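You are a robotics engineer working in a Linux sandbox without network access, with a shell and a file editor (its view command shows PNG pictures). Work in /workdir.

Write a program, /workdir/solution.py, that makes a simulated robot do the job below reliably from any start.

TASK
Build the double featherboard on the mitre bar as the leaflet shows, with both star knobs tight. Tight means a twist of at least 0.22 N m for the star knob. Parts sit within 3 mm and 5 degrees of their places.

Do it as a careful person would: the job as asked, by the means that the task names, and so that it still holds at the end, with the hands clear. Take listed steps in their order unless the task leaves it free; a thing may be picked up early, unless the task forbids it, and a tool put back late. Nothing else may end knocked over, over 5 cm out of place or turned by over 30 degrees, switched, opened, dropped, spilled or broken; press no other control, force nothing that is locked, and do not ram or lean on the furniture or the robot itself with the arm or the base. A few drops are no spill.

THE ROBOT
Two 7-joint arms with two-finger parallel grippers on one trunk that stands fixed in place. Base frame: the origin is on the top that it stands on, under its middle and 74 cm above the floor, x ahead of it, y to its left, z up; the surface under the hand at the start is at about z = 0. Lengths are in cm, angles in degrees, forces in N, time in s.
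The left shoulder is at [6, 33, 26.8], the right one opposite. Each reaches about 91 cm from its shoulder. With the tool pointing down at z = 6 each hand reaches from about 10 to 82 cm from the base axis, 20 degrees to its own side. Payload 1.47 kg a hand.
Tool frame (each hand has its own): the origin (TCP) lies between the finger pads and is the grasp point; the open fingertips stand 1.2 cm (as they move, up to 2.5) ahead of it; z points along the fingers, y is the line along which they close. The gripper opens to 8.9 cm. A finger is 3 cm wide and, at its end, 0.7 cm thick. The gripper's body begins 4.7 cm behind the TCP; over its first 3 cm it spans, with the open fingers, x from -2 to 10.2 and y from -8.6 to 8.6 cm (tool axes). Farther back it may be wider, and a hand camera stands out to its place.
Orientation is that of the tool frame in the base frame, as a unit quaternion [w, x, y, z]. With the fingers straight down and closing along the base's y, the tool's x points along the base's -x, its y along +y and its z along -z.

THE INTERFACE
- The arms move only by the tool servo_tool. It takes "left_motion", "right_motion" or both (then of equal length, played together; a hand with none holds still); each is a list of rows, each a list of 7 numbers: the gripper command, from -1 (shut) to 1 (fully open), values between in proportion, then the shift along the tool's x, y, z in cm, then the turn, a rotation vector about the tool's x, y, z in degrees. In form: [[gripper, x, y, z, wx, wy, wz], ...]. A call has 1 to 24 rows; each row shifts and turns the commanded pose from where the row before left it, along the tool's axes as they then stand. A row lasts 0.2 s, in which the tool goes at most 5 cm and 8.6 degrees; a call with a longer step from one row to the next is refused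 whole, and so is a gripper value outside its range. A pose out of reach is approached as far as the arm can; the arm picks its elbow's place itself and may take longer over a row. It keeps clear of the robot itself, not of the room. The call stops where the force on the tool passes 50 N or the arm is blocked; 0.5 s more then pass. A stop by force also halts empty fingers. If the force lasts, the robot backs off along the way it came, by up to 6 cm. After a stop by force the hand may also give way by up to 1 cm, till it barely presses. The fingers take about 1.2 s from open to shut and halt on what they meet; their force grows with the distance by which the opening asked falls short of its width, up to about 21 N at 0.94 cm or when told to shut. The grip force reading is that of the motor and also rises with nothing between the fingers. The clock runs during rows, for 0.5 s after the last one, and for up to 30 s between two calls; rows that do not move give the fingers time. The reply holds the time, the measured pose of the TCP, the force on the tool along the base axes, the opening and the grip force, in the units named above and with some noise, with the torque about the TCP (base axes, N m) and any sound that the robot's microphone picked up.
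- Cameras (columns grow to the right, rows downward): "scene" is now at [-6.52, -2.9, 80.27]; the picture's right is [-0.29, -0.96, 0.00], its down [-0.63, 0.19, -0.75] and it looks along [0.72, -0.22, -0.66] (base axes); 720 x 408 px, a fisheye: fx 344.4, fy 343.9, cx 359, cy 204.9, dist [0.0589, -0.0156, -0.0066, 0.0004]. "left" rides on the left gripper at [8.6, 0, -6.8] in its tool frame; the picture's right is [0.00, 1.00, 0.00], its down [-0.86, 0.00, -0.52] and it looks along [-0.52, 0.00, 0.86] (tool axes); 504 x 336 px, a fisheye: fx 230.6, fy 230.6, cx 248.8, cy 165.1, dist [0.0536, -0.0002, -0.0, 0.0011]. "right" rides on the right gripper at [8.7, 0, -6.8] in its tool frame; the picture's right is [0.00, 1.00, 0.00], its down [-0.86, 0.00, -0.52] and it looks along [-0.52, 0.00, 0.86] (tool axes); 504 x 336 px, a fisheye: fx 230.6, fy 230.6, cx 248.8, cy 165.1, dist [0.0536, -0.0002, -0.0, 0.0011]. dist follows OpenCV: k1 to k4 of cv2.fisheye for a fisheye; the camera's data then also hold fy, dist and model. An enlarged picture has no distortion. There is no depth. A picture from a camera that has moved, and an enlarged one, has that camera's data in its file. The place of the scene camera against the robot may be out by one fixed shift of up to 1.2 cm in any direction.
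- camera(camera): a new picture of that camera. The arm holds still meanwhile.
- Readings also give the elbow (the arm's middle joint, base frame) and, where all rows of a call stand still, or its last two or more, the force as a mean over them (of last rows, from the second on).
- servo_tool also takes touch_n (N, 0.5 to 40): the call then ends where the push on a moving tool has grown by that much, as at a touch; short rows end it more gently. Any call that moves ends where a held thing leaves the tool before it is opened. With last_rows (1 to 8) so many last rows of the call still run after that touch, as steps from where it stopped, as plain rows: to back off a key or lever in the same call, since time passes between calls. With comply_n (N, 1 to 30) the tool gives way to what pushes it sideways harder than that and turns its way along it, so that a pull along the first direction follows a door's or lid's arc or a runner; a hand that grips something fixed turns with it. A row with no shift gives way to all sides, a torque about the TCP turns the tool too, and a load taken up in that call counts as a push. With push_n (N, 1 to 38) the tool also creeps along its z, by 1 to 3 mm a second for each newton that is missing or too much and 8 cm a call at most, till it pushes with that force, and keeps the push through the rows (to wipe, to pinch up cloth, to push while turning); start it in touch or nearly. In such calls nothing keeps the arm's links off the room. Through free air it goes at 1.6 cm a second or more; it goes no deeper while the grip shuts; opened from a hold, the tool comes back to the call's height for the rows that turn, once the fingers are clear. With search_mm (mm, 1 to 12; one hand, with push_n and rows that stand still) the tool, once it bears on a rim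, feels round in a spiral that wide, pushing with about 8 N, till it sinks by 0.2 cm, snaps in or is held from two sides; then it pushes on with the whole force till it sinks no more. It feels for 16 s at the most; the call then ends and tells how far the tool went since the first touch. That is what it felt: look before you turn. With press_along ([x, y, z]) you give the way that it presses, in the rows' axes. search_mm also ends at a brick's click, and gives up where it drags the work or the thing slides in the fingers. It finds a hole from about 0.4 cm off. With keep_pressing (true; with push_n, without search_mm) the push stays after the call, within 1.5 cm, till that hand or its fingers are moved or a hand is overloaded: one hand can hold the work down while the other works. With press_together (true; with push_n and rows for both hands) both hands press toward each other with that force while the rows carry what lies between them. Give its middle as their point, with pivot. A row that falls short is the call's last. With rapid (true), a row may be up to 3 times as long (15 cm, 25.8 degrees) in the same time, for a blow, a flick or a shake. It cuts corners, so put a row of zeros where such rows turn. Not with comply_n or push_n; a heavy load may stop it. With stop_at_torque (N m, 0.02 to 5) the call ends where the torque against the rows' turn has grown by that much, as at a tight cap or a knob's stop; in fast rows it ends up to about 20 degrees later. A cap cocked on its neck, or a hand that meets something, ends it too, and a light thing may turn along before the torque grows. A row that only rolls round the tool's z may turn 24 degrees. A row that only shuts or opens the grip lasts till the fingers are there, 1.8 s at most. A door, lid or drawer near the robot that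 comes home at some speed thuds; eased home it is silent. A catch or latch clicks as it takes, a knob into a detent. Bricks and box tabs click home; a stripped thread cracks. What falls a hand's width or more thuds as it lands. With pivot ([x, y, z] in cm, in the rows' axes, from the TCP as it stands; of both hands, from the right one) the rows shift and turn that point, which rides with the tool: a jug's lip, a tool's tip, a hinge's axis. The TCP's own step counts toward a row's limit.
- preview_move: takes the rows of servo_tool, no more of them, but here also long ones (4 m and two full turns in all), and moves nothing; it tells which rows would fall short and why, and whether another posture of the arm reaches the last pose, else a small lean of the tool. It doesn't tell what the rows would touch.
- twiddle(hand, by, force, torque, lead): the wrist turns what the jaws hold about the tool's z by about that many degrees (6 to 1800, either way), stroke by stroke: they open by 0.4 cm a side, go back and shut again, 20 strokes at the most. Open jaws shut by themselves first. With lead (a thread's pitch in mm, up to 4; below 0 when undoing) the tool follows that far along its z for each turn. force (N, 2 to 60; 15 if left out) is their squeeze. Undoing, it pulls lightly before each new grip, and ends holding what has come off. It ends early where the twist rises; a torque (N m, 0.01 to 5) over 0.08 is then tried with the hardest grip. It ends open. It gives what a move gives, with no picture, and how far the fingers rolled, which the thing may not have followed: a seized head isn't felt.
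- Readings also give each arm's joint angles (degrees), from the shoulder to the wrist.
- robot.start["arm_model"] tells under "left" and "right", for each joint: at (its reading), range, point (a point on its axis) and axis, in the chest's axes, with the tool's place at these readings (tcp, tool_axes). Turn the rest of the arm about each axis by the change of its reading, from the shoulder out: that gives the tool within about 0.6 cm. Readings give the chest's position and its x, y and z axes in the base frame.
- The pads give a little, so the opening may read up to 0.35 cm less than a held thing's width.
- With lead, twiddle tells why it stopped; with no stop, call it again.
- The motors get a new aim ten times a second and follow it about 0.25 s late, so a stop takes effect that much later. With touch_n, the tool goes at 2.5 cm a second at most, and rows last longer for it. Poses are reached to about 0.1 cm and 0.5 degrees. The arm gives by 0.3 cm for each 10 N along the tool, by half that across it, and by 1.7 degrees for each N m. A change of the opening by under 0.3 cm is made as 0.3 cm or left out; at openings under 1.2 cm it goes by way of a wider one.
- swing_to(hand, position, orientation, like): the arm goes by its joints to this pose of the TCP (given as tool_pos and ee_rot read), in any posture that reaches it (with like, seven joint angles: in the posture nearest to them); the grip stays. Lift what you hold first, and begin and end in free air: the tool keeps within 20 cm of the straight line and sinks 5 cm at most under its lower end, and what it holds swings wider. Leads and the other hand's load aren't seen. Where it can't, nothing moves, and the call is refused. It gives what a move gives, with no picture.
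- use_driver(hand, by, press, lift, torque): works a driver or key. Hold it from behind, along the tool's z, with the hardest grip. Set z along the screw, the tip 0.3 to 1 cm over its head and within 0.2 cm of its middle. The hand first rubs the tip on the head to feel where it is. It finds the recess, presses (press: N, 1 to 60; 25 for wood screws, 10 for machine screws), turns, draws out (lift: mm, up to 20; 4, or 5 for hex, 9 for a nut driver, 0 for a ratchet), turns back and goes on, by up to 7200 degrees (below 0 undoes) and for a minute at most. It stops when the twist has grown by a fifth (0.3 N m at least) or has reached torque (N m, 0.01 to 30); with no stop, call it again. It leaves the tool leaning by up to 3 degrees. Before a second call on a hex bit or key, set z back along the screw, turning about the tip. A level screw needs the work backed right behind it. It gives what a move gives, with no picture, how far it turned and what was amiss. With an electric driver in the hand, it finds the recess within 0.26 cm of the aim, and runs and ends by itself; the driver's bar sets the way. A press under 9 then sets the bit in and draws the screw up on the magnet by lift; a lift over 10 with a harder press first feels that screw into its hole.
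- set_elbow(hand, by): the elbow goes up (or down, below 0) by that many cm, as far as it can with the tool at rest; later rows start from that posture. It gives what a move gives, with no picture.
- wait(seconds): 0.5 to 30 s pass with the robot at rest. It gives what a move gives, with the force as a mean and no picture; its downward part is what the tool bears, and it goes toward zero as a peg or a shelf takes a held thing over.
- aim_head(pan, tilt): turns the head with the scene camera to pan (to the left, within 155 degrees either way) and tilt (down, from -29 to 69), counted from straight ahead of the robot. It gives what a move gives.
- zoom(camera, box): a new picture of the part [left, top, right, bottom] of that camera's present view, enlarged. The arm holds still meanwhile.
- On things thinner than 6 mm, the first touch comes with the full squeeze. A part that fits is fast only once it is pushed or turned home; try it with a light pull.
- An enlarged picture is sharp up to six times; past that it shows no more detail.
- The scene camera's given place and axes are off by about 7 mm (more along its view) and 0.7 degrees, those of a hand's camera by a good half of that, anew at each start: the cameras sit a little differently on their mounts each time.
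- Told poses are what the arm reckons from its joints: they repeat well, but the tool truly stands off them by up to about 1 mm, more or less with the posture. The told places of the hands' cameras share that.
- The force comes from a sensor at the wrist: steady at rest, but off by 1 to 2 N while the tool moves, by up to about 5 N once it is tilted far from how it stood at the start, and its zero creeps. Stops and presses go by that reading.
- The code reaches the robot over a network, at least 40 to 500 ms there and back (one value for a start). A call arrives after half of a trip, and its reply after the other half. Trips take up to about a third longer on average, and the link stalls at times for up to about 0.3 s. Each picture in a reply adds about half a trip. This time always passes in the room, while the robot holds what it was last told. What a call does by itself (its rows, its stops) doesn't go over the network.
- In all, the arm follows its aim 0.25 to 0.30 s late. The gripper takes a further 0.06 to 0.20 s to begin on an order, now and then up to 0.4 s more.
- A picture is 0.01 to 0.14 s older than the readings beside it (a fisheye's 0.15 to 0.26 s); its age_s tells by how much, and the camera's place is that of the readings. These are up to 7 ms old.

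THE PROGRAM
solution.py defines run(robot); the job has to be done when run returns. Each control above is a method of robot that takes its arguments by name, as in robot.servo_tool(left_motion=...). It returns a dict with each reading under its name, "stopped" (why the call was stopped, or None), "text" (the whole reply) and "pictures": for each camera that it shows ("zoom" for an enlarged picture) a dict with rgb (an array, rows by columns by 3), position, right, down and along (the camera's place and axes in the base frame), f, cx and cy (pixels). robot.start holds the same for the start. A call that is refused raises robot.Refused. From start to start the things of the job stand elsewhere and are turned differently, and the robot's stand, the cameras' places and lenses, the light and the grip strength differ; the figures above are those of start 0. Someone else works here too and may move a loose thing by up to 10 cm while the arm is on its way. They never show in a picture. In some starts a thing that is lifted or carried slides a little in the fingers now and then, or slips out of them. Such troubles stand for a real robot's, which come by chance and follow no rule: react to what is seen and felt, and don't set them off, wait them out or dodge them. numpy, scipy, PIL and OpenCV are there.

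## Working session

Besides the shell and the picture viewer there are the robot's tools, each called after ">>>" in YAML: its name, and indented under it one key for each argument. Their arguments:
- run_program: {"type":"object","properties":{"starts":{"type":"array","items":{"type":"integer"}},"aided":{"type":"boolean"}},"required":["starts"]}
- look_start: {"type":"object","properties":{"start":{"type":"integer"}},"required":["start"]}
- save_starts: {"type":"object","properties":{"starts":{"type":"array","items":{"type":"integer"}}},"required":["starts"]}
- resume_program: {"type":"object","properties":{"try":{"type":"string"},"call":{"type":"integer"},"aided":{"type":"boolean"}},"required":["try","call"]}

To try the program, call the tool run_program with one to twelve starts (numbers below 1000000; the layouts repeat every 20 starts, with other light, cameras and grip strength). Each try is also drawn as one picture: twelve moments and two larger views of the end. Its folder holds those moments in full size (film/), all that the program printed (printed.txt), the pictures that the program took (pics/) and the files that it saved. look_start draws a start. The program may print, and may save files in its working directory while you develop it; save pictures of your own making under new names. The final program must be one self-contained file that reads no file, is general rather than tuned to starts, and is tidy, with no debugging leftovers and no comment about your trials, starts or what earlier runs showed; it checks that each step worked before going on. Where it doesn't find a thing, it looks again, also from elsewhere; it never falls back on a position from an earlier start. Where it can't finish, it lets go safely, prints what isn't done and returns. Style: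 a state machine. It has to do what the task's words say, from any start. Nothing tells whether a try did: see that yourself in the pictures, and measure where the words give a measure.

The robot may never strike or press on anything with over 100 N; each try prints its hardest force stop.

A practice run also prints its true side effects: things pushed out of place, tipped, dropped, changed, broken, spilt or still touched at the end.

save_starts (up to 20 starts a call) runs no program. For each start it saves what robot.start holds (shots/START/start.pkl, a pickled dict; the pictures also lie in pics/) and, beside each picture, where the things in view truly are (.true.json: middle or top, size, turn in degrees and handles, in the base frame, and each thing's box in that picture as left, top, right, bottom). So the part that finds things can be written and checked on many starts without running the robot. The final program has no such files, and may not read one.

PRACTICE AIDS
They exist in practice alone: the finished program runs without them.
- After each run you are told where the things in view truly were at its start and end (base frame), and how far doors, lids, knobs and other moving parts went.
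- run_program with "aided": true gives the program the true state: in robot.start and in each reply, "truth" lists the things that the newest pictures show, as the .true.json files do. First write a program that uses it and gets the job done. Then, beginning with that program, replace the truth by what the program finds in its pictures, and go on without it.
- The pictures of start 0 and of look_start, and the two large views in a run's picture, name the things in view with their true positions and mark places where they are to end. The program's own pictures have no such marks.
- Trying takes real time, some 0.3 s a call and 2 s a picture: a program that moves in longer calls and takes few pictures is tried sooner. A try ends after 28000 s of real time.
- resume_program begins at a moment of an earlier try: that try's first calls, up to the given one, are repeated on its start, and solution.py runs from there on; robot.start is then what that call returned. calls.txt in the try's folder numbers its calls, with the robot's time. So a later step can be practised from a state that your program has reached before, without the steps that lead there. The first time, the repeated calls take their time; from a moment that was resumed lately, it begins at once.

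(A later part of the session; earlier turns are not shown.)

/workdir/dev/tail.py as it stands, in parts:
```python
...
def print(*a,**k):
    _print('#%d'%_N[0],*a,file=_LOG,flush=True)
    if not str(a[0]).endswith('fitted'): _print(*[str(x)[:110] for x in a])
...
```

```bash
cd /workdir; python3 - <<'E'
import re
on=False
for l in open('runs/040_start6317/trace.txt'):
    m=re.match(r'(\d+) ',l)
    if m:
        n=int(m.group(1)); on=310<=n<=406
        if on and ('zoom' not in l): print(l[:150].rstrip())
    elif on and 'truth' in l:
        print('      ',[x for x in eval(l.split('truth')[1]) if 'strap' in x[0] or 'bar' in x[0]])
E
```

```text
310 servo_tool right 500.6 [40.43, -2.98, 6.39] F [0.2, -0.4, -0.7] T [0.08, 0.04, -0.01] w 2.4 e -17.59 j4 129.4 j7 -72.8 g 28.1
311 servo_tool right 502.2 [40.51, -3.03, 13.89] F [0.3, -0.4, -0.8] T [0.08, 0.06, -0.01] w 2.4 e -23.01 j4 126.9 j7 -63.1 g 27.8
312 servo_tool right 504.1 [28.77, -2.74, 13.81] F [0.3, -0.2, -0.8] T [0.06, 0.05, -0.01] w 2.4 e -25.28 j4 141.8 j7 -59.7 g 28.2
313 servo_tool right 505.2 [28.81, -2.7, 13.83] F [0.3, -0.4, -0.7] T [0.07, 0.05, -0.01] w 2.4 e -25.31 j4 141.7 j7 -59.7 g 28.1
       [('clamp strap', [28.9, -2.5, 12.5], -90.0, 1), ('mitre bar', [28.5, -2.9, 6.1], -90.0, 0)]
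315 servo_tool right 506.4 [28.84, -2.68, 13.33] F [0.2, -0.3, -0.7] T [0.06, 0.04, 0.0] w 2.4 e -24.81 j4 141.9 j7 -60.8 g 27.8
316 servo_tool right 509.4 [28.82, -2.6, 11.94] F [0.3, -0.5, 0.5] T [0.1, 0.06, 0.0] w 2.4 e -24.51 j4 142.8 j7 -60.4 g 28.2 stopped in row 12 (right
317 servo_tool right 510.9 [28.81, -2.63, 13.83] F [0.3, -0.4, -0.7] T [0.07, 0.05, -0.02] w 2.4 e -24.79 j4 141.4 j7 -61.1 g 27.7
318 servo_tool right 512.6 [32.84, -2.5, 13.85] F [0.4, -0.5, -0.4] T [0.11, 0.05, -0.01] w 2.4 e -24.0 j4 137.0 j7 -61.0 g 27.8
319 servo_tool right 513.7 [32.83, -2.54, 13.83] F [0.3, -0.5, -0.7] T [0.09, 0.05, -0.02] w 2.4 e -23.99 j4 137.2 j7 -61.0 g 28.0
       [('clamp strap', [32.9, -2.4, 12.5], -90.0, 1), ('mitre bar', [28.5, -2.9, 6.1], -90.0, 0)]
321 servo_tool right 515.4 [32.83, -2.53, 13.83] F [0.2, -0.5, -0.7] T [0.09, 0.04, -0.01] w 2.4 e -23.99 j4 137.1 j7 -61.0 g 27.9
322 servo_tool right 517.0 [32.83, -2.53, 13.83] F [0.2, -0.4, -0.7] T [0.08, 0.04, -0.01] w 2.4 e -23.99 j4 137.1 j7 -61.0 g 27.8
323 servo_tool right 518.9 [32.79, -2.52, 15.79] F [0.2, -0.4, -0.7] T [0.07, 0.04, -0.02] w 2.4 e -24.1 j4 135.6 j7 -61.8 g 28.0
324 servo_tool right 520.0 [32.78, -2.62, 19.99] F [0.4, -0.3, -0.7] T [0.06, 0.06, -0.02] w 2.4 e -24.5 j4 131.6 j7 -62.6 g 27.6
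325 servo_tool right 521.8 [36.88, -16.17, 19.95] F [0.2, -0.2, -0.7] T [0.05, 0.05, -0.01] w 2.4 e -24.11 j4 141.5 j7 -83.6 g 28.4
326 servo_tool right 523.5 [36.79, -16.17, 6.53] F [0.0, -0.2, -0.6] T [0.04, 0.02, -0.01] w 2.4 e -26.71 j4 152.2 j7 -75.4 g 27.9
327 servo_tool right 527.1 [36.9, -16.13, 4.26] F [0.2, -0.1, 0.9] T [0.11, 0.07, -0.01] w 2.4 e -30.9 j4 153.3 j7 -60.2 g 28.2 stopped in row 15 (rig
328 servo_tool right 528.4 [36.86, -16.14, 4.24] F [0.2, -0.2, 0.0] T [0.05, 0.04, -0.01] w 3.58 e -31.3 j4 153.1 j7 -58.0 g 0.2
329 servo_tool right 529.3 [36.87, -16.14, 4.24] F [0.3, -0.2, 0.1] T [0.05, 0.05, -0.01] w 3.58 e -31.3 j4 153.1 j7 -58.0 g 0.1
330 servo_tool right 532.0 [36.85, -16.14, 15.98] F [0.2, -0.5, -0.2] T [0.1, 0.05, -0.01] w 3.58 e -22.2 j4 145.0 j7 -87.1 g 0.1
331 servo_tool right 533.2 [36.94, -16.24, 19.95] F [0.5, -0.3, -0.2] T [0.06, 0.09, -0.01] w 3.58 e -22.5 j4 141.1 j7 -88.5 g 0.2
332 servo_tool right 534.9 [36.95, -16.2, 19.99] F [0.1, -0.2, 0.0] T [0.05, 0.03, -0.01] w 8.83 e -22.5 j4 140.9 j7 -88.4 g 0.0
       [('clamp strap', [37.2, -16.3, 2.4], -90.0, 0), ('mitre bar', [28.5, -2.9, 6.1], -90.0, 0)]
334 servo_tool right 537.2 [36.95, -16.2, 19.98] F [0.2, -0.2, -0.1] T [0.04, 0.05, -0.01] w 4.03 e -22.5 j4 140.9 j7 -88.4 g 0.0
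335 servo_tool right 538.3 [36.94, -16.57, 14.94] F [0.2, -0.2, -0.1] T [0.04, 0.04, 0.0] w 4.03 e -22.61 j4 146.3 j7 -88.0 g 0.0
336 servo_tool right 541.8 [36.96, -16.54, 7.96] F [0.3, -0.5, 0.1] T [0.09, 0.06, 0.0] w 4.03 e -23.99 j4 151.2 j7 -85.1 g 0.0
337 servo_tool right 542.9 [36.97, -16.54, 7.99] F [0.4, -0.4, 0.0] T [0.08, 0.07, -0.01] w 4.03 e -24.0 j4 151.2 j7 -85.1 g 0.0
       [('clamp strap', [37.2, -16.3, 2.4], -90.0, 0), ('mitre bar', [28.5, -2.9, 6.1], -90.0, 0)]
339 servo_tool right 544.2 [37.02, -16.67, 7.64] F [0.3, -0.3, 0.0] T [0.05, 0.06, -0.01] w 4.03 e -24.22 j4 151.0 j7 -84.3 g 0.1
340 servo_tool right 547.2 [36.98, -16.68, 4.19] F [-0.5, -0.8, 1.9] T [0.04, 0.06, -0.03] w 4.03 e -26.18 j4 152.8 j7 -77.7 g 0.1 stopped in row 9 (r
341 servo_tool right 548.7 [37.09, -16.66, 4.3] F [0.5, -1.2, 4.2] T [0.26, 0.03, -0.07] w 2.4 e -26.19 j4 152.7 j7 -77.7 g 27.5
       [('clamp strap', [37.3, -16.3, 2.4], -90.0, 0), ('mitre bar', [28.5, -2.9, 6.1], -90.0, 0)]
343 servo_tool right 550.3 [36.95, -16.65, 5.73] F [0.3, -0.4, -0.8] T [0.09, 0.06, -0.01] w 2.4 e -25.59 j4 152.2 j7 -80.3 g 27.8
344 servo_tool right 552.1 [36.92, -16.65, 14.89] F [0.3, -0.3, -0.6] T [0.06, 0.05, 0.0] w 2.4 e -22.61 j4 146.1 j7 -87.5 g 28.5
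345 servo_tool right 554.4 [28.58, -3.1, 14.69] F [0.5, -0.4, -0.7] T [0.08, 0.08, 0.0] w 2.4 e -23.19 j4 142.7 j7 -69.6 g 28.0
346 servo_tool right 555.5 [28.6, -3.15, 14.67] F [0.3, -0.3, -0.7] T [0.06, 0.05, 0.0] w 2.4 e -23.19 j4 142.8 j7 -69.6 g 27.4
       [('clamp strap', [28.6, -2.5, 12.6], -90.0, 2), ('mitre bar', [28.5, -2.9, 6.1], -90.0, 0)]
348 servo_tool right 556.7 [28.61, -3.04, 14.3] F [0.4, -0.3, -0.6] T [0.06, 0.07, -0.01] w 2.4 e -22.89 j4 142.2 j7 -68.8 g 28.1
349 servo_tool right 560.2 [28.65, -2.98, 12.7] F [0.3, -0.3, 1.1] T [-0.03, 0.07, -0.01] w 2.4 e -22.5 j4 143.1 j7 -69.0 g 27.5 stopped in row 13 (ri
350 servo_tool right 561.4 [28.68, -2.95, 12.63] F [0.6, -0.3, 0.1] T [0.09, 0.06, -0.02] w 2.4 e -22.39 j4 143.0 j7 -68.9 g 27.7 stopped in row 2 (ri
351 servo_tool right 562.5 [28.67, -2.96, 12.63] F [0.4, -0.1, 0.0] T [0.08, 0.05, -0.02] w 2.4 e -22.39 j4 143.0 j7 -68.9 g 28.0
       [('clamp strap', [28.7, -2.4, 10.6], -90.0, 0), ('mitre bar', [28.5, -2.9, 6.1], -90.0, 0)]
353 servo_tool right 563.9 [28.64, -2.98, 12.62] F [0.0, -0.5, 0.5] T [0.12, 0.06, 0.0] w 2.4 e -22.39 j4 143.1 j7 -68.9 g 27.7 stopped in row 2 (righ
354 servo_tool right 565.0 [28.65, -2.96, 12.62] F [0.3, -0.4, -0.1] T [0.08, 0.07, -0.01] w 2.4 e -22.39 j4 143.1 j7 -68.9 g 27.7
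       [('clamp strap', [28.7, -2.4, 10.6], -90.0, 1), ('mitre bar', [28.5, -2.9, 6.1], -90.0, 0)]
356 servo_tool right 566.5 [28.69, -2.95, 12.62] F [0.2, -0.7, 0.5] T [0.1, 0.04, -0.01] w 2.4 e -22.39 j4 143.0 j7 -68.9 g 27.8 stopped in row 2 (rig
357 servo_tool right 567.6 [28.58, -3.04, 12.63] F [0.2, -0.3, 0.1] T [0.11, 0.06, 0.0] w 2.4 e -22.49 j4 143.3 j7 -69.0 g 28.0
       [('clamp strap', [28.6, -2.5, 10.6], -90.0, 1), ('mitre bar', [28.5, -2.9, 6.1], -90.0, 0)]
359 servo_tool right 569.2 [28.58, -3.04, 12.63] F [0.2, -0.5, 0.0] T [0.12, 0.05, 0.0] w 2.4 e -22.49 j4 143.3 j7 -69.0 g 27.5
360 servo_tool right 570.9 [28.58, -3.03, 12.63] F [0.3, -0.5, 0.0] T [0.11, 0.05, 0.0] w 2.4 e -22.49 j4 143.3 j7 -69.0 g 27.3
361 servo_tool right 571.9 [28.58, -3.05, 12.62] F [0.2, -0.2, 0.0] T [0.05, 0.04, -0.01] w 3.58 e -22.61 j4 143.6 j7 -69.4 g 0.1
362 servo_tool right 572.8 [28.58, -3.05, 12.62] F [0.3, -0.3, -0.2] T [0.05, 0.05, -0.01] w 3.58 e -22.61 j4 143.6 j7 -69.4 g 0.0
363 servo_tool right 574.1 [28.61, -3.03, 16.07] F [0.4, -0.2, -0.1] T [0.05, 0.06, -0.01] w 3.58 e -23.18 j4 141.1 j7 -68.9 g 0.0
364 servo_tool right 575.8 [28.61, -3.03, 16.05] F [0.2, -0.3, 0.0] T [0.07, 0.04, -0.01] w 8.9 e -23.21 j4 141.1 j7 -68.8 g 0.0
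365 servo_tool right 576.7 [28.73, -2.9, 16.04] F [0.3, -0.3, -0.1] T [0.07, 0.05, 0.01] w 8.9 e -22.81 j4 139.4 j7 -68.4 g 0.1
366 servo_tool right 577.8 [28.73, -2.92, 16.04] F [0.4, -0.3, -0.1] T [0.05, 0.07, -0.01] w 8.9 e -22.81 j4 139.4 j7 -68.4 g 0.0
       [('clamp strap', [28.6, -2.5, 10.6], -90.0, 0), ('mitre bar', [28.5, -2.9, 6.1], -90.0, 0)]
       [('clamp strap', [28.6, -2.5, 10.6], -90.0, 0), ('mitre bar', [28.5, -2.9, 6.1], -90.0, 0)]
369 servo_tool right 579.7 [28.57, -2.87, 19.99] F [0.0, -0.1, -0.3] T [0.04, 0.02, 0.0] w 8.9 e -23.29 j4 136.0 j7 -67.8 g 0.1
370 servo_tool right 580.9 [28.56, -2.88, 19.95] F [0.4, -0.3, -0.1] T [0.05, 0.06, 0.0] w 8.9 e -23.29 j4 136.1 j7 -67.8 g 0.0
       [('clamp strap', [28.6, -2.5, 10.6], -90.0, 0), ('mitre bar', [28.5, -2.9, 6.1], -90.0, 0)]
372 servo_tool right 586.5 [28.56, -2.89, 19.95] F [0.3, -0.3, -0.2] T [0.06, 0.05, -0.01] w 3.97 e -23.29 j4 136.1 j7 -67.8 g 0.0
373 servo_tool right 587.6 [28.68, -2.77, 15.27] F [0.5, -0.5, 0.0] T [0.08, 0.07, -0.01] w 3.97 e -22.6 j4 139.3 j7 -67.5 g 0.1
374 servo_tool right 588.5 [28.68, -2.79, 15.26] F [0.2, -0.3, 0.0] T [0.05, 0.04, 0.0] w 3.97 e -22.6 j4 139.5 j7 -67.6 g 0.2
375 servo_tool right 589.5 [28.69, -2.78, 15.27] F [0.3, -0.2, 0.1] T [0.05, 0.05, -0.01] w 3.97 e -22.6 j4 139.5 j7 -67.6 g 0.1
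       [('clamp strap', [28.6, -2.5, 10.6], -90.0, 0), ('mitre bar', [28.5, -2.9, 6.1], -90.0, 0)]
377 servo_tool right 590.8 [28.68, -2.79, 15.36] F [0.2, -0.3, 0.0] T [0.06, 0.05, -0.01] w 3.97 e -22.6 j4 139.4 j7 -67.6 g 0.1
378 servo_tool right 593.3 [28.66, -2.78, 11.86] F [0.2, -0.2, 0.1] T [0.04, 0.04, 0.0] w 3.97 e -21.9 j4 141.8 j7 -68.1 g 0.1
379 servo_tool right 594.8 [28.67, -2.77, 11.87] F [0.3, -0.4, 0.1] T [0.05, 0.06, 0.0] w 2.4 e -21.9 j4 141.8 j7 -68.1 g 28.0
       [('clamp strap', [28.7, -2.5, 10.6], -90.0, 0), ('mitre bar', [28.5, -2.9, 6.1], -90.0, 0)]
381 servo_tool right 596.4 [28.66, -2.83, 13.37] F [0.3, -0.2, -0.8] T [0.04, 0.06, -0.01] w 2.4 e -22.2 j4 140.9 j7 -67.9 g 28.8
382 servo_tool right 597.3 [28.63, -2.75, 13.98] F [0.3, -0.3, -0.9] T [0.06, 0.06, -0.01] w 2.4 e -22.29 j4 140.4 j7 -67.7 g 27.5
383 servo_tool right 598.2 [28.61, -2.96, 13.84] F [0.3, -0.2, -0.7] T [0.04, 0.05, 0.0] w 2.4 e -22.51 j4 141.4 j7 -67.9 g 27.2
384 servo_tool right 599.3 [28.62, -2.95, 13.84] F [0.2, -0.3, -0.6] T [0.06, 0.04, 0.0] w 2.4 e -22.51 j4 141.4 j7 -67.9 g 27.7
       [('clamp strap', [28.6, -2.6, 12.6], -90.0, 1), ('mitre bar', [28.5, -2.9, 6.1], -90.0, 0)]
386 servo_tool right 600.5 [28.5, -2.95, 13.39] F [0.3, -0.4, -0.6] T [0.08, 0.05, 0.0] w 2.4 e -22.39 j4 142.1 j7 -67.8 g 28.3
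387 servo_tool right 603.9 [28.52, -2.9, 11.91] F [0.1, -0.3, 1.0] T [-0.04, 0.07, -0.02] w 2.4 e -22.01 j4 142.9 j7 -68.0 g 27.9 stopped in row 14 (r
388 servo_tool right 605.1 [28.53, -2.88, 11.87] F [-0.3, -0.4, 0.9] T [0.09, 0.06, 0.01] w 2.4 e -21.88 j4 142.7 j7 -67.8 g 27.8 stopped in row 2 (ri
389 servo_tool right 606.2 [28.54, -2.88, 11.9] F [0.6, 0.0, 1.0] T [-0.02, 0.05, 0.01] w 2.4 e -22.01 j4 142.9 j7 -68.1 g 28.1
       [('clamp strap', [28.6, -2.6, 10.6], -90.0, 1), ('mitre bar', [28.5, -2.9, 6.1], -90.0, 0)]
391 servo_tool right 607.7 [28.55, -2.87, 11.87] F [-0.2, -0.3, 0.8] T [0.06, 0.07, 0.01] w 2.4 e -21.99 j4 142.8 j7 -68.0 g 27.5 stopped in row 2 (ri
392 servo_tool right 608.8 [28.57, -2.87, 11.89] F [0.5, 0.0, 1.0] T [-0.03, 0.06, 0.01] w 2.4 e -22.09 j4 143.0 j7 -68.3 g 27.5
       [('clamp strap', [28.6, -2.5, 10.6], -90.0, 1), ('mitre bar', [28.5, -2.9, 6.1], -90.0, 0)]
394 servo_tool right 610.2 [28.52, -2.86, 11.86] F [0.1, -0.1, 0.3] T [0.09, 0.1, 0.01] w 2.4 e -22.0 j4 142.9 j7 -68.1 g 27.9 stopped in row 2 (right
395 servo_tool right 611.3 [28.57, -2.87, 11.86] F [0.0, -0.4, 0.1] T [0.06, 0.05, -0.01] w 2.4 e -21.99 j4 142.9 j7 -68.1 g 27.7
       [('clamp strap', [28.6, -2.5, 10.6], -90.0, 1), ('mitre bar', [28.5, -2.9, 6.1], -90.0, 0)]
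397 servo_tool right 612.9 [28.57, -2.87, 11.86] F [0.2, -0.5, 0.1] T [0.06, 0.05, 0.0] w 2.4 e -21.99 j4 142.9 j7 -68.1 g 27.9
398 servo_tool right 614.6 [28.57, -2.86, 11.86] F [0.3, -0.3, 0.0] T [0.06, 0.05, 0.0] w 2.4 e -21.99 j4 142.9 j7 -68.1 g 27.9
399 servo_tool right 616.0 [28.47, -2.87, 11.86] F [0.2, -0.1, 0.1] T [0.04, 0.04, 0.0] w 3.58 e -22.11 j4 143.0 j7 -68.0 g 0.1
400 servo_tool right 616.9 [28.47, -2.86, 11.87] F [0.3, -0.2, 0.0] T [0.06, 0.06, 0.0] w 3.58 e -22.11 j4 143.0 j7 -68.0 g 0.0
401 servo_tool right 618.4 [28.5, -2.94, 16.0] F [0.4, -0.2, -0.1] T [0.04, 0.06, -0.01] w 3.58 e -22.91 j4 140.2 j7 -67.5 g 0.1
402 servo_tool right 620.0 [28.5, -2.93, 15.98] F [0.3, -0.2, 0.0] T [0.04, 0.06, -0.01] w 8.9 e -22.91 j4 140.1 j7 -67.5 g 0.0
403 servo_tool right 620.9 [28.6, -2.92, 15.98] F [0.1, -0.1, -0.1] T [0.02, 0.03, -0.01] w 8.9 e -22.89 j4 140.0 j7 -68.4 g 0.0
404 servo_tool right 622.0 [28.6, -2.92, 15.98] F [0.1, -0.2, -0.1] T [0.04, 0.02, 0.0] w 8.9 e -22.89 j4 140.0 j7 -68.4 g 0.0
       [('clamp strap', [28.6, -2.5, 10.6], -90.0, 0), ('mitre bar', [28.5, -2.9, 6.1], -90.0, 0)]
       [('clamp strap', [28.6, -2.5, 10.6], -90.0, 0), ('mitre bar', [28.5, -2.9, 6.1], -90.0, 0)]
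```

```bash
cd /workdir; cat src/3_vision.py
```

```text
# ---------------------------------------------------------------- seeing

def sample(image, uv):
    """The image at the pixel positions uv, of shape (rows, columns, 2); zero outside."""
    return cv2.remap(image, uv.astype(np.float32), None, cv2.INTER_LINEAR)


def edge_field(image, blur, floor):
    """Per pixel, the edge's doubled angle as a vector whose length nears 1 on a clear edge."""
    smooth = cv2.GaussianBlur(image, (0, 0), blur)
    gx = cv2.Sobel(smooth, cv2.CV_32F, 1, 0, scale=0.125)
    gy = cv2.Sobel(smooth, cv2.CV_32F, 0, 1, scale=0.125)
    energy = (gx * gx + gy * gy).sum(2)
    noise = max(floor ** 2, 4.0 * float(np.percentile(energy[::3, ::3], 35)))
    return np.dstack([(gx * gx - gy * gy).sum(2), (2 * gx * gy).sum(2)]) / (energy + noise)[..., None]


def doubled(directions):
    """The doubled angle of the normals of plane directions, as in edge_field."""
    x, y = np.moveaxis(unit(directions), -1, 0)
    return np.stack([y * y - x * x, -2 * x * y], -1)


class View:
    """A picture and the camera that took it; mount corrects the camera's told pose."""

    def __init__(self, picture, mount=np.eye(4)):
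        self.picture = picture
        self.told = frame(np.array([picture[k] for k in ("right", "down", "along")]).T,
                          picture["position"])
        self.pose = self.told @ mount
        self.fields = {}

    @cached_property
    def image(self):
        return np.log(self.picture["rgb"].astype(np.float32) + 15.0)

    @cached_property
    def smooth(self):
        return cv2.GaussianBlur(self.image, (0, 0), 0.9)

    def field(self, place, slack):
        """The edge field, blurred so that it forgives a miss of about slack at that place."""
        blur = max(1.3, round(2 * slack * float(self.scale(place[:3, 3]))) / 2)
        if blur not in self.fields:
            self.fields[blur] = edge_field(self.image, blur, 0.0104 / blur)
        return self.fields[blur]

    def pixels(self, local):
        """Where points, given in the camera's axes, show in the picture."""
        p = self.picture
        if "dist" in p:
            radius = np.maximum(np.hypot(local[..., 0], local[..., 1]), 1e-9)
            angle = np.minimum(np.arctan2(radius, local[..., 2]), 1.5)
            scale = angle * np.polyval([*p["dist"][::-1], 1.0], angle ** 2) / radius
        else:
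            scale = 1.0 / np.maximum(local[..., 2], 1e-3)
        return local[..., :2] * scale[..., None] * (p["f"], p.get("fy", p["f"])) + (p["cx"], p["cy"])

    def project(self, points):
        return self.pixels(apply(inverse(self.pose), points))

    def inside(self, uv, margin=3.0):
        size = np.array(self.picture["rgb"].shape[1::-1])
        return np.all((uv >= margin) & (uv <= size - 1 - margin), axis=-1)

    def scale(self, points):
        """Pixels per cm at these points."""
        return self.picture["f"] / np.linalg.norm(points - self.pose[:3, 3], axis=-1)

    def edges(self, kind, place):
        """A part's edges from here: points of the part, their pixels and their directions."""
        edges = kind.edges(apply(inverse(place), self.pose[:3, 3]))
        uv = self.project(apply(place, edges[:, :3]))
        along = self.project(apply(place, edges[:, :3] + 0.01 * edges[:, 3:])) - uv
        return edges[:, :3], uv, unit(along)


def outline_match(view, kind, place):
    """How well the picture's edges run along those of a part at this place, up to 1."""
    _, uv, along = view.edges(kind, place)
    seen = max(view.inside(uv).sum(), 0.7 * len(uv))
    return float((sample(view.field(place, 0.04), uv[None])[0] * doubled(along)).sum() / seen)


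def tint_match(view, kind, place):
    """How far a part's face stands out from its surround in its own colour, about 1 if clearly."""
    tints = []
    for points in (kind.face, kind.surround):
        uv = view.project(apply(place, points))
        uv = uv[view.inside(uv)]
        if len(uv) < 5:
            return 0.0
        tints.append(np.median(sample(view.smooth, uv[None])[0] @ kind.tint))
    return float(tints[0] - tints[1])


def nearest_edges(view, kind, place, reach):
    """Pairs the part's edges with the picture's within reach: points, pixels, normals, weights."""
    points, uv, along = view.edges(kind, place)
    scale = view.scale(apply(place, points))
    normal = along[:, ::-1] * (1, -1)
    span = max(2.5, reach * float(scale.mean()))
    offsets = np.arange(-np.ceil(span) - 1, np.ceil(span) + 1.25, 0.5)
    line = uv[:, None] + offsets[:, None] * normal[:, None]
    profile = sum(sample(view.smooth, line + side * along[:, None]) for side in (-1.5, 0.0, 1.5))
    slope = np.linalg.norm(profile[:, 2:] - profile[:, :-2], axis=2) / 3
    before, middle, after = slope[:, :-2], slope[:, 1:-1], slope[:, 2:]
    offsets = offsets[2:-2]
    merit = np.sqrt(middle) * np.exp(-1.5 * (offsets / span) ** 2)
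    merit *= (middle >= before) & (middle > after)
    best = np.arange(len(uv)), merit.argmax(1)
    bend = np.minimum(before[best] - 2 * middle[best] + after[best], -1e-9)
    found = offsets[best[1]] + 0.25 * np.clip((before[best] - after[best]) / bend, -1, 1)
    uv = uv + found[:, None] * normal
    weight = np.clip((sample(view.field(place, 0), uv[None])[0] * doubled(along)).sum(1), 0, 1) ** 2
    keep = view.inside(uv, span + 2) & (merit[best] > 0) & (weight > 0.05)
    return points[keep], uv[keep], (normal / scale[:, None])[keep], weight[keep]


def fit(views, kind, start, spread, reaches=(0.3, 0.15, 0.08, 0.05), mount_spread=(0,) * 6):
    """Fits a part's pose to the edges in the views.

    spread tells how far the pose may differ from start in each of its six ways (see
    nudged), mount_spread the same for the camera on its mount. Returns both corrections
    applied: the pose, and the mount's change.
    """
    spreads = np.array([*spread, *mount_spread], float)
    free = spreads > 0

    def poses(values):
        step = np.zeros(12)
        step[free] = values * spreads[free]
        return nudged(start, step[:6]), pose(step[6:9], step[9:])

    def misses(values, pairs):
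        place, change = poses(values)
        return np.concatenate([
            ((view.pixels(apply(inverse(camera @ change) @ place, points)) - uv) * normal).sum(1)
            for view, camera, (points, uv, normal, _) in zip(views, cameras, pairs)])

    cameras = [view.pose for view in views]
    values = np.zeros(free.sum())
    for reach in reaches:
        for _ in range(2):
            pairs = [nearest_edges(view, kind, poses(values)[0], reach) for view in views]
            weight = np.concatenate([pair[3] * 60 / max(len(pair[3]), 60) for pair in pairs])
            for _ in range(3):
                miss = misses(values, pairs)
                slopes = np.column_stack([(misses(values + 1e-3 * way, pairs) - miss) / 1e-3
                                          for way in np.eye(len(values))])
                trust = weight / (1 + (3 * miss / reach) ** 2) ** 2 / (0.4 * reach) ** 2
                values = values - np.linalg.solve(
                    (slopes.T * trust) @ slopes + np.eye(len(values)),
                    (slopes.T * trust) @ miss + values)
            for view, camera in zip(views, cameras):
                view.pose = camera @ poses(values)[1]
    return poses(values)


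def spot(view, kind, z, box, least=0.4):
    """Likely poses of a part that lies level at height z within box (x0, y0, x1, y1)."""
    cell = 0.14 if kind.long else 0.1
    half = int((kind.radius + 1.2) / cell)
    xs = np.arange(box[0] - half * cell, box[2] + (half + 1) * cell, cell)
    ys = np.arange(box[1] - half * cell, box[3] + (half + 1) * cell, cell)
    top = kind.face[0, 2]
    plane = np.stack([*np.meshgrid(xs, ys), np.full((len(ys), len(xs)), z + top)], -1)
    uv = view.project(plane)
    seen = cv2.erode(view.inside(uv).astype(np.uint8), np.ones((7, 7), np.uint8)) > 0
    if seen.sum() < 100:
        return []
    shrink = float(np.median(view.scale(plane[seen]))) * cell
    flat = sample(cv2.GaussianBlur(view.image, (0, 0), max(0.3, 0.4 * shrink)), uv)
    flat[~seen] = flat[seen].mean(0)
    edges = edge_field(flat, 1.0, 0.02) * seen[..., None]
    tint = flat @ np.array(kind.tint, np.float32)
    rim = kind.top[np.abs(kind.top[:, 2] - top) < 0.2]

    def stamp(points, values, turn):
        patch = np.zeros((2 * half + 1, 2 * half + 1, np.shape(values)[-1]), np.float32)
        column, row = (np.round(apply(turn, points)[:, :2] / cell).astype(int) + half).T
        np.add.at(patch, (row, column), np.asarray(values) / len(points))
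        return patch

    best = np.full((len(ys) - 2 * half, len(xs) - 2 * half), -9.0, np.float32)
    best_yaw = np.zeros_like(best)
    for yaw in np.arange(0, max(kind.period, 1), min(10.0, 20.0 / kind.radius)):
        turn = level(0, 0, 0, yaw)
        lines = stamp(rim[:, :3], doubled(apply(turn, rim[:, 3:])[:, :2]), turn)
        contrast = stamp(kind.face, [1.0], turn) - stamp(kind.surround, [1.0], turn)
        score = cv2.matchTemplate(edges, lines, cv2.TM_CCORR)
        score += 0.5 * np.clip(cv2.matchTemplate(tint, contrast, cv2.TM_CCORR), -0.6, 0.6)
        better = score > best
        best[better], best_yaw[better] = score[better], yaw
    places = []
    while len(places) < 4 and best.max() > least:
        row, column = np.unravel_index(best.argmax(), best.shape)
        places.append(level(xs[column + half], ys[row + half], z, best_yaw[row, column]))
        cv2.circle(best, (int(column), int(row)), int(1.2 / cell), -9.0, -1)
    return places


def box_round(place, margin):
    x, y = place[:2, 3]
    return x - margin, y - margin, x + margin, y + margin


def box_corners(box):
    return np.array([(x, y, BOARD_TOP + 1.0) for x in box[::2] for y in box[1::2]])


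@dataclass(eq=False)
class Sighting:
    kind: Kind
    place: np.ndarray
    match: float
    tint: float = 0.0

    @property
    def middle(self):
        return apply(self.place, self.kind.middle)

    @property
    def flat(self):
        return tilt_of(self.place) < 1

    @property
    def merit(self):
        return self.match + 0.5 * min(self.tint, 1.0) + 0.1 * (self.flat and not self.kind.long)

    def agrees_with(self, other):
        return (self.kind is other.kind and np.linalg.norm(self.middle - other.middle) < 0.6
                and abs(tilt_of(self.place) - tilt_of(other.place)) < 10)


def seem_apart(view, one, other):
    """How far apart two parts show in a view, in cm."""
    middles = np.array([one.middle, other.middle])
    return float(np.linalg.norm(np.diff(view.project(middles), axis=0)) / view.scale(middles).mean())


def sightings(view, kind, box, heights, slack=0.1):
    """The parts of a kind that lie in box at one of the heights, the best first.

    slack is how far their height may seem to be off in this view.
    """
    found = []
    for z in heights:
        for place in spot(view, kind, z, box):
            tint = tint_match(view, kind, place)
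            if tint > 0.15:
                spread = (0.5, 0.5, slack, 0, 0, 3.0 if kind.period else 0)
                place = fit([view], kind, place, spread, (0.3, 0.15, 0.08))[0]
                found.append(Sighting(kind, place, outline_match(view, kind, place), tint))
    return sorted((one for one in found if one.match > 0.55), key=lambda one: -one.merit)


def best_fit(view, kind, place, spread, slack):
    """The best fit of a part that may stand off place by about slack, to any side."""
    places = [fit([view], kind, shifted(place, (x, y, 0)), spread, (0.15, 0.08, 0.05, 0.04))[0]
              for x, y in product(np.arange(-slack, slack + 0.1, 0.2), repeat=2)]
    return max((Sighting(kind, place, outline_match(view, kind, place)) for place in places),
               key=lambda one: one.match)


def aligned(view, kind, place, reach):
    """The part shifted level, by up to about reach, to where its edges match best."""
    middle = apply(place, kind.middle)
    ray, scale = middle - view.pose[:3, 3], float(view.scale(middle))
    steps = np.linspace(-reach, reach, 25)
    shifts = np.stack(np.meshgrid(steps, steps), -1).reshape(-1, 2)
    _, uv, along = view.edges(kind, place)
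    some = slice(None, None, max(1, len(uv) // 100))
    field = sample(view.field(place, max(reach / 17, 0.03)), uv[some] + scale * shifts[:, None])
    scores = (field * doubled(along[some])).sum(2).mean(1)
    across = view.pose[:3, :2] @ shifts[scores.argmax()]
    return Sighting(kind, shifted(place, across - ray * across[2] / ray[2]), scores.max())


def strays(view, kind, box, height, floor_under):
    """Like sightings, but for parts that have fallen to about that height and may lie tilted."""
    found = []
    eye = view.pose[:3, 3]
    for lead in spot(view, kind, height, box, least=0.3):
        tint = tint_match(view, kind, lead)
        if tint < 0.4 and height == BOARD_TOP:
            continue
        ray = apply(lead, kind.middle + kind.height / 2 * UP) - eye
        guesses = []
        for turn in resting_turns(kind, lead) if tint > 0.4 else [level(0, 0, 0, yaw_of(lead))]:
            z = min(floor_under(eye + ray), height) + apply(turn, kind.middle)[2] - kind.lowest(turn)
            middle = eye + ray * (z - eye[2]) / ray[2]
            guesses.append(aligned(view, kind, shifted(turn, middle - apply(turn, kind.middle)), 1.2))
        for guess in sorted(guesses, key=lambda guess: -guess.match)[:6]:
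            place = resting_place([view], kind, guess.place)
            found.append(Sighting(kind, place, outline_match(view, kind, place), tint))
    return [one for one in found if one.match > (0.55 if one.flat and one.tint > 0.4 else 0.7)]


def resting_turns(kind, lead):
    """The ways in which a fallen part may be turned; a long one about as lead shows it."""
    if kind.long:
        return [level(0, 0, 0, yaw_of(lead)) @ pose(turn=(pitch, roll, 0))
                for pitch in (-24, -16, -8, 0, 8, 16, 24) for roll in (-30, -15, 0, 15, 30)]
    return [level(0, 0, 0, yaw) @ pose(turn=(0, tilt, 0)) for tilt in kind.tilts
            for yaw in np.arange(0, 360 if tilt % 180 else max(kind.period, 1), 15)]


def distinct(view, found):
    """The best of each group of sightings that show the same thing."""
    best = []
    for one in sorted(found, key=lambda one: -one.merit):
        if all(seem_apart(view, one, other) > min(one.kind.radius, other.kind.radius, 4.0)
               for other in best):
            best.append(one)
    return best


def likeliest(found, place):
    """Of the sightings that are about as good as the best, the one nearest to place."""
    best = max(one.merit for one in found)
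    return min((one for one in found if one.merit > best - 0.15), key=lambda one: apart(one.place, place))


def zoom_box(lens, camera, points):
    """The part of a camera's wide view that holds the points; lens is any such view."""
    uv = lens.pixels(apply(inverse(camera), points))
    size = np.array(lens.picture["rgb"].shape[1::-1])
    low = np.clip(uv.min(0), 0, size - 30)
    high = np.clip(uv.max(0), low + 30, size)
    return [int(value) for value in (*low, *high)]


def mount_from(views, bars):
    """The camera mount's correction and the bar's pose that agree best with single-view fits."""
    def poses(values):
        return pose(values[:3], values[3:6]), level(*values[6:8], BOARD_TOP, values[8])

    def misses(values):
        mount, bar = poses(values)
        return np.concatenate([0.05 * values[:6]] + [
            (apply(inverse(view.told @ mount) @ bar, BAR.hull[::8])
             - apply(inverse(view.pose) @ seen, BAR.hull[::8])).ravel()
            for view, seen in zip(views, bars)])

    start = [0] * 6 + [*bars[0][:2, 3], yaw_of(bars[0])]
    return poses(least_squares(misses, start, loss="soft_l1", f_scale=0.05).x)


def resting_heights(kind):
    return {BOARD_TOP + kind.rests[0], *FLOORS}


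def resting_place(views, kind, guess):
    """A loose part's pose; if it is nearly level and at a usual height, the last view settles it."""
    spin = 2.0 if kind.period else 0
    sway = 1.0 if tilt_of(guess) < 1 else 4.0
    free = fit(views, kind, guess, (0.3, 0.3, 0.3, sway, sway, max(spin, sway - 1)))[0]
    rest = min(resting_heights(kind), key=lambda z: abs(z - free[2, 3]))
    if tilt_of(free) > (1.5 if kind.long else 10) or abs(free[2, 3] - rest) > 0.35:
        return free
    flat = level(*free[:2, 3], rest, yaw_of(free))
    return fit(views[-1:], kind, flat, (0.2, 0.2, 0, 0, 0, spin), (0.2, 0.1, 0.05))[0]


def close_place(far, near, part):
    """Where a part lies that was sighted in the far view, which tells its height and tilt poorly."""
    kind, eye = part.kind, far.pose[:3, 3]
    turn = level(0, 0, 0, yaw_of(part.place))
    guesses = [part]
    for z in resting_heights(kind):
        middle = eye + (part.middle - eye) * (z + kind.middle[2] - eye[2]) / (part.middle[2] - eye[2])
        guess = Sighting(kind, shifted(turn, middle - apply(turn, kind.middle)), 0.0)
        if abs(middle[2] - part.middle[2]) < 2.0 and not guess.agrees_with(part):
            guesses.append(guess)
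    places = [resting_place([far, near], kind, guess.place) for guess in guesses]
    return max((Sighting(kind, place, outline_match(near, kind, place)) for place in places),
               key=lambda one: one.merit)


def fitted_place(view, kind, place, slack):
    """How a part shows that should be at this place on the stack; a knob may be turned and higher."""
    if kind is KNOB:
        guesses = [aligned(view, kind, place @ level(0, 0, z, yaw), max(slack, 0.25))
                   for z in (0, 0.25, 0.5, 0.75) for yaw in range(0, 60, 5)]
        place = max(guesses, key=lambda guess: guess.match).place
        slack = 0.0
    return best_fit(view, kind, place, (0.08, 0.08, 0.05, 0, 0, 2 if kind.period else 0), slack)


def held_place(view, kind, grip, way, slack):
    """Where a part sits in the fingers, though it may have swung from grip or slid along way.

    All poses are in the tool's frame here. One view does not tell depth well, so the part
    may have shifted along the tool's x by about slack only.
    """
    edges = kind.edges(apply(inverse(grip), view.pose[:3, 3]))
    edges = edges[::max(1, len(edges) // 150)]
    field = view.field(grip, 0.03)
    slides = np.outer(sorted(np.arange(-2.0, 2.01, 0.04), key=abs), way)
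    to_camera = inverse(view.pose)
    guesses = []
    for swing in (0, -2, 2, -4, 4, -7, 7, -10, 10, -14, 14, -20, 20, -28, 28):
        swung = turned_about(apply(grip, kind.middle), (0, swing, 0)) @ grip
        local = apply(to_camera, apply(swung, edges[:, :3])[None] + slides[:, None])
        uv = view.pixels(local)
        along = view.pixels(local + 0.01 * edges[:, 3:] @ (to_camera @ swung)[:3, :3].T) - uv
        score = (sample(field, uv) * doubled(along)).sum(2).mean(1)
        guesses.append((score.max(), shifted(swung, slides[score.argmax()])))
    starts = [grip] + [start for _, start in sorted(guesses, key=lambda guess: -guess[0])[:3]]
    spread = (slack, 0.1, 0.1, 1.0, 1.0, 1.0 if kind.period else 0)
    places = [fit([view], kind, start, spread, (0.12, 0.07, 0.04))[0] for start in starts]
    matches = [outline_match(view, kind, place) for place in places]
    best = 0 if matches[0] > max(matches) - 0.06 else int(np.argmax(matches))
    return Sighting(kind, places[best], matches[best])
```

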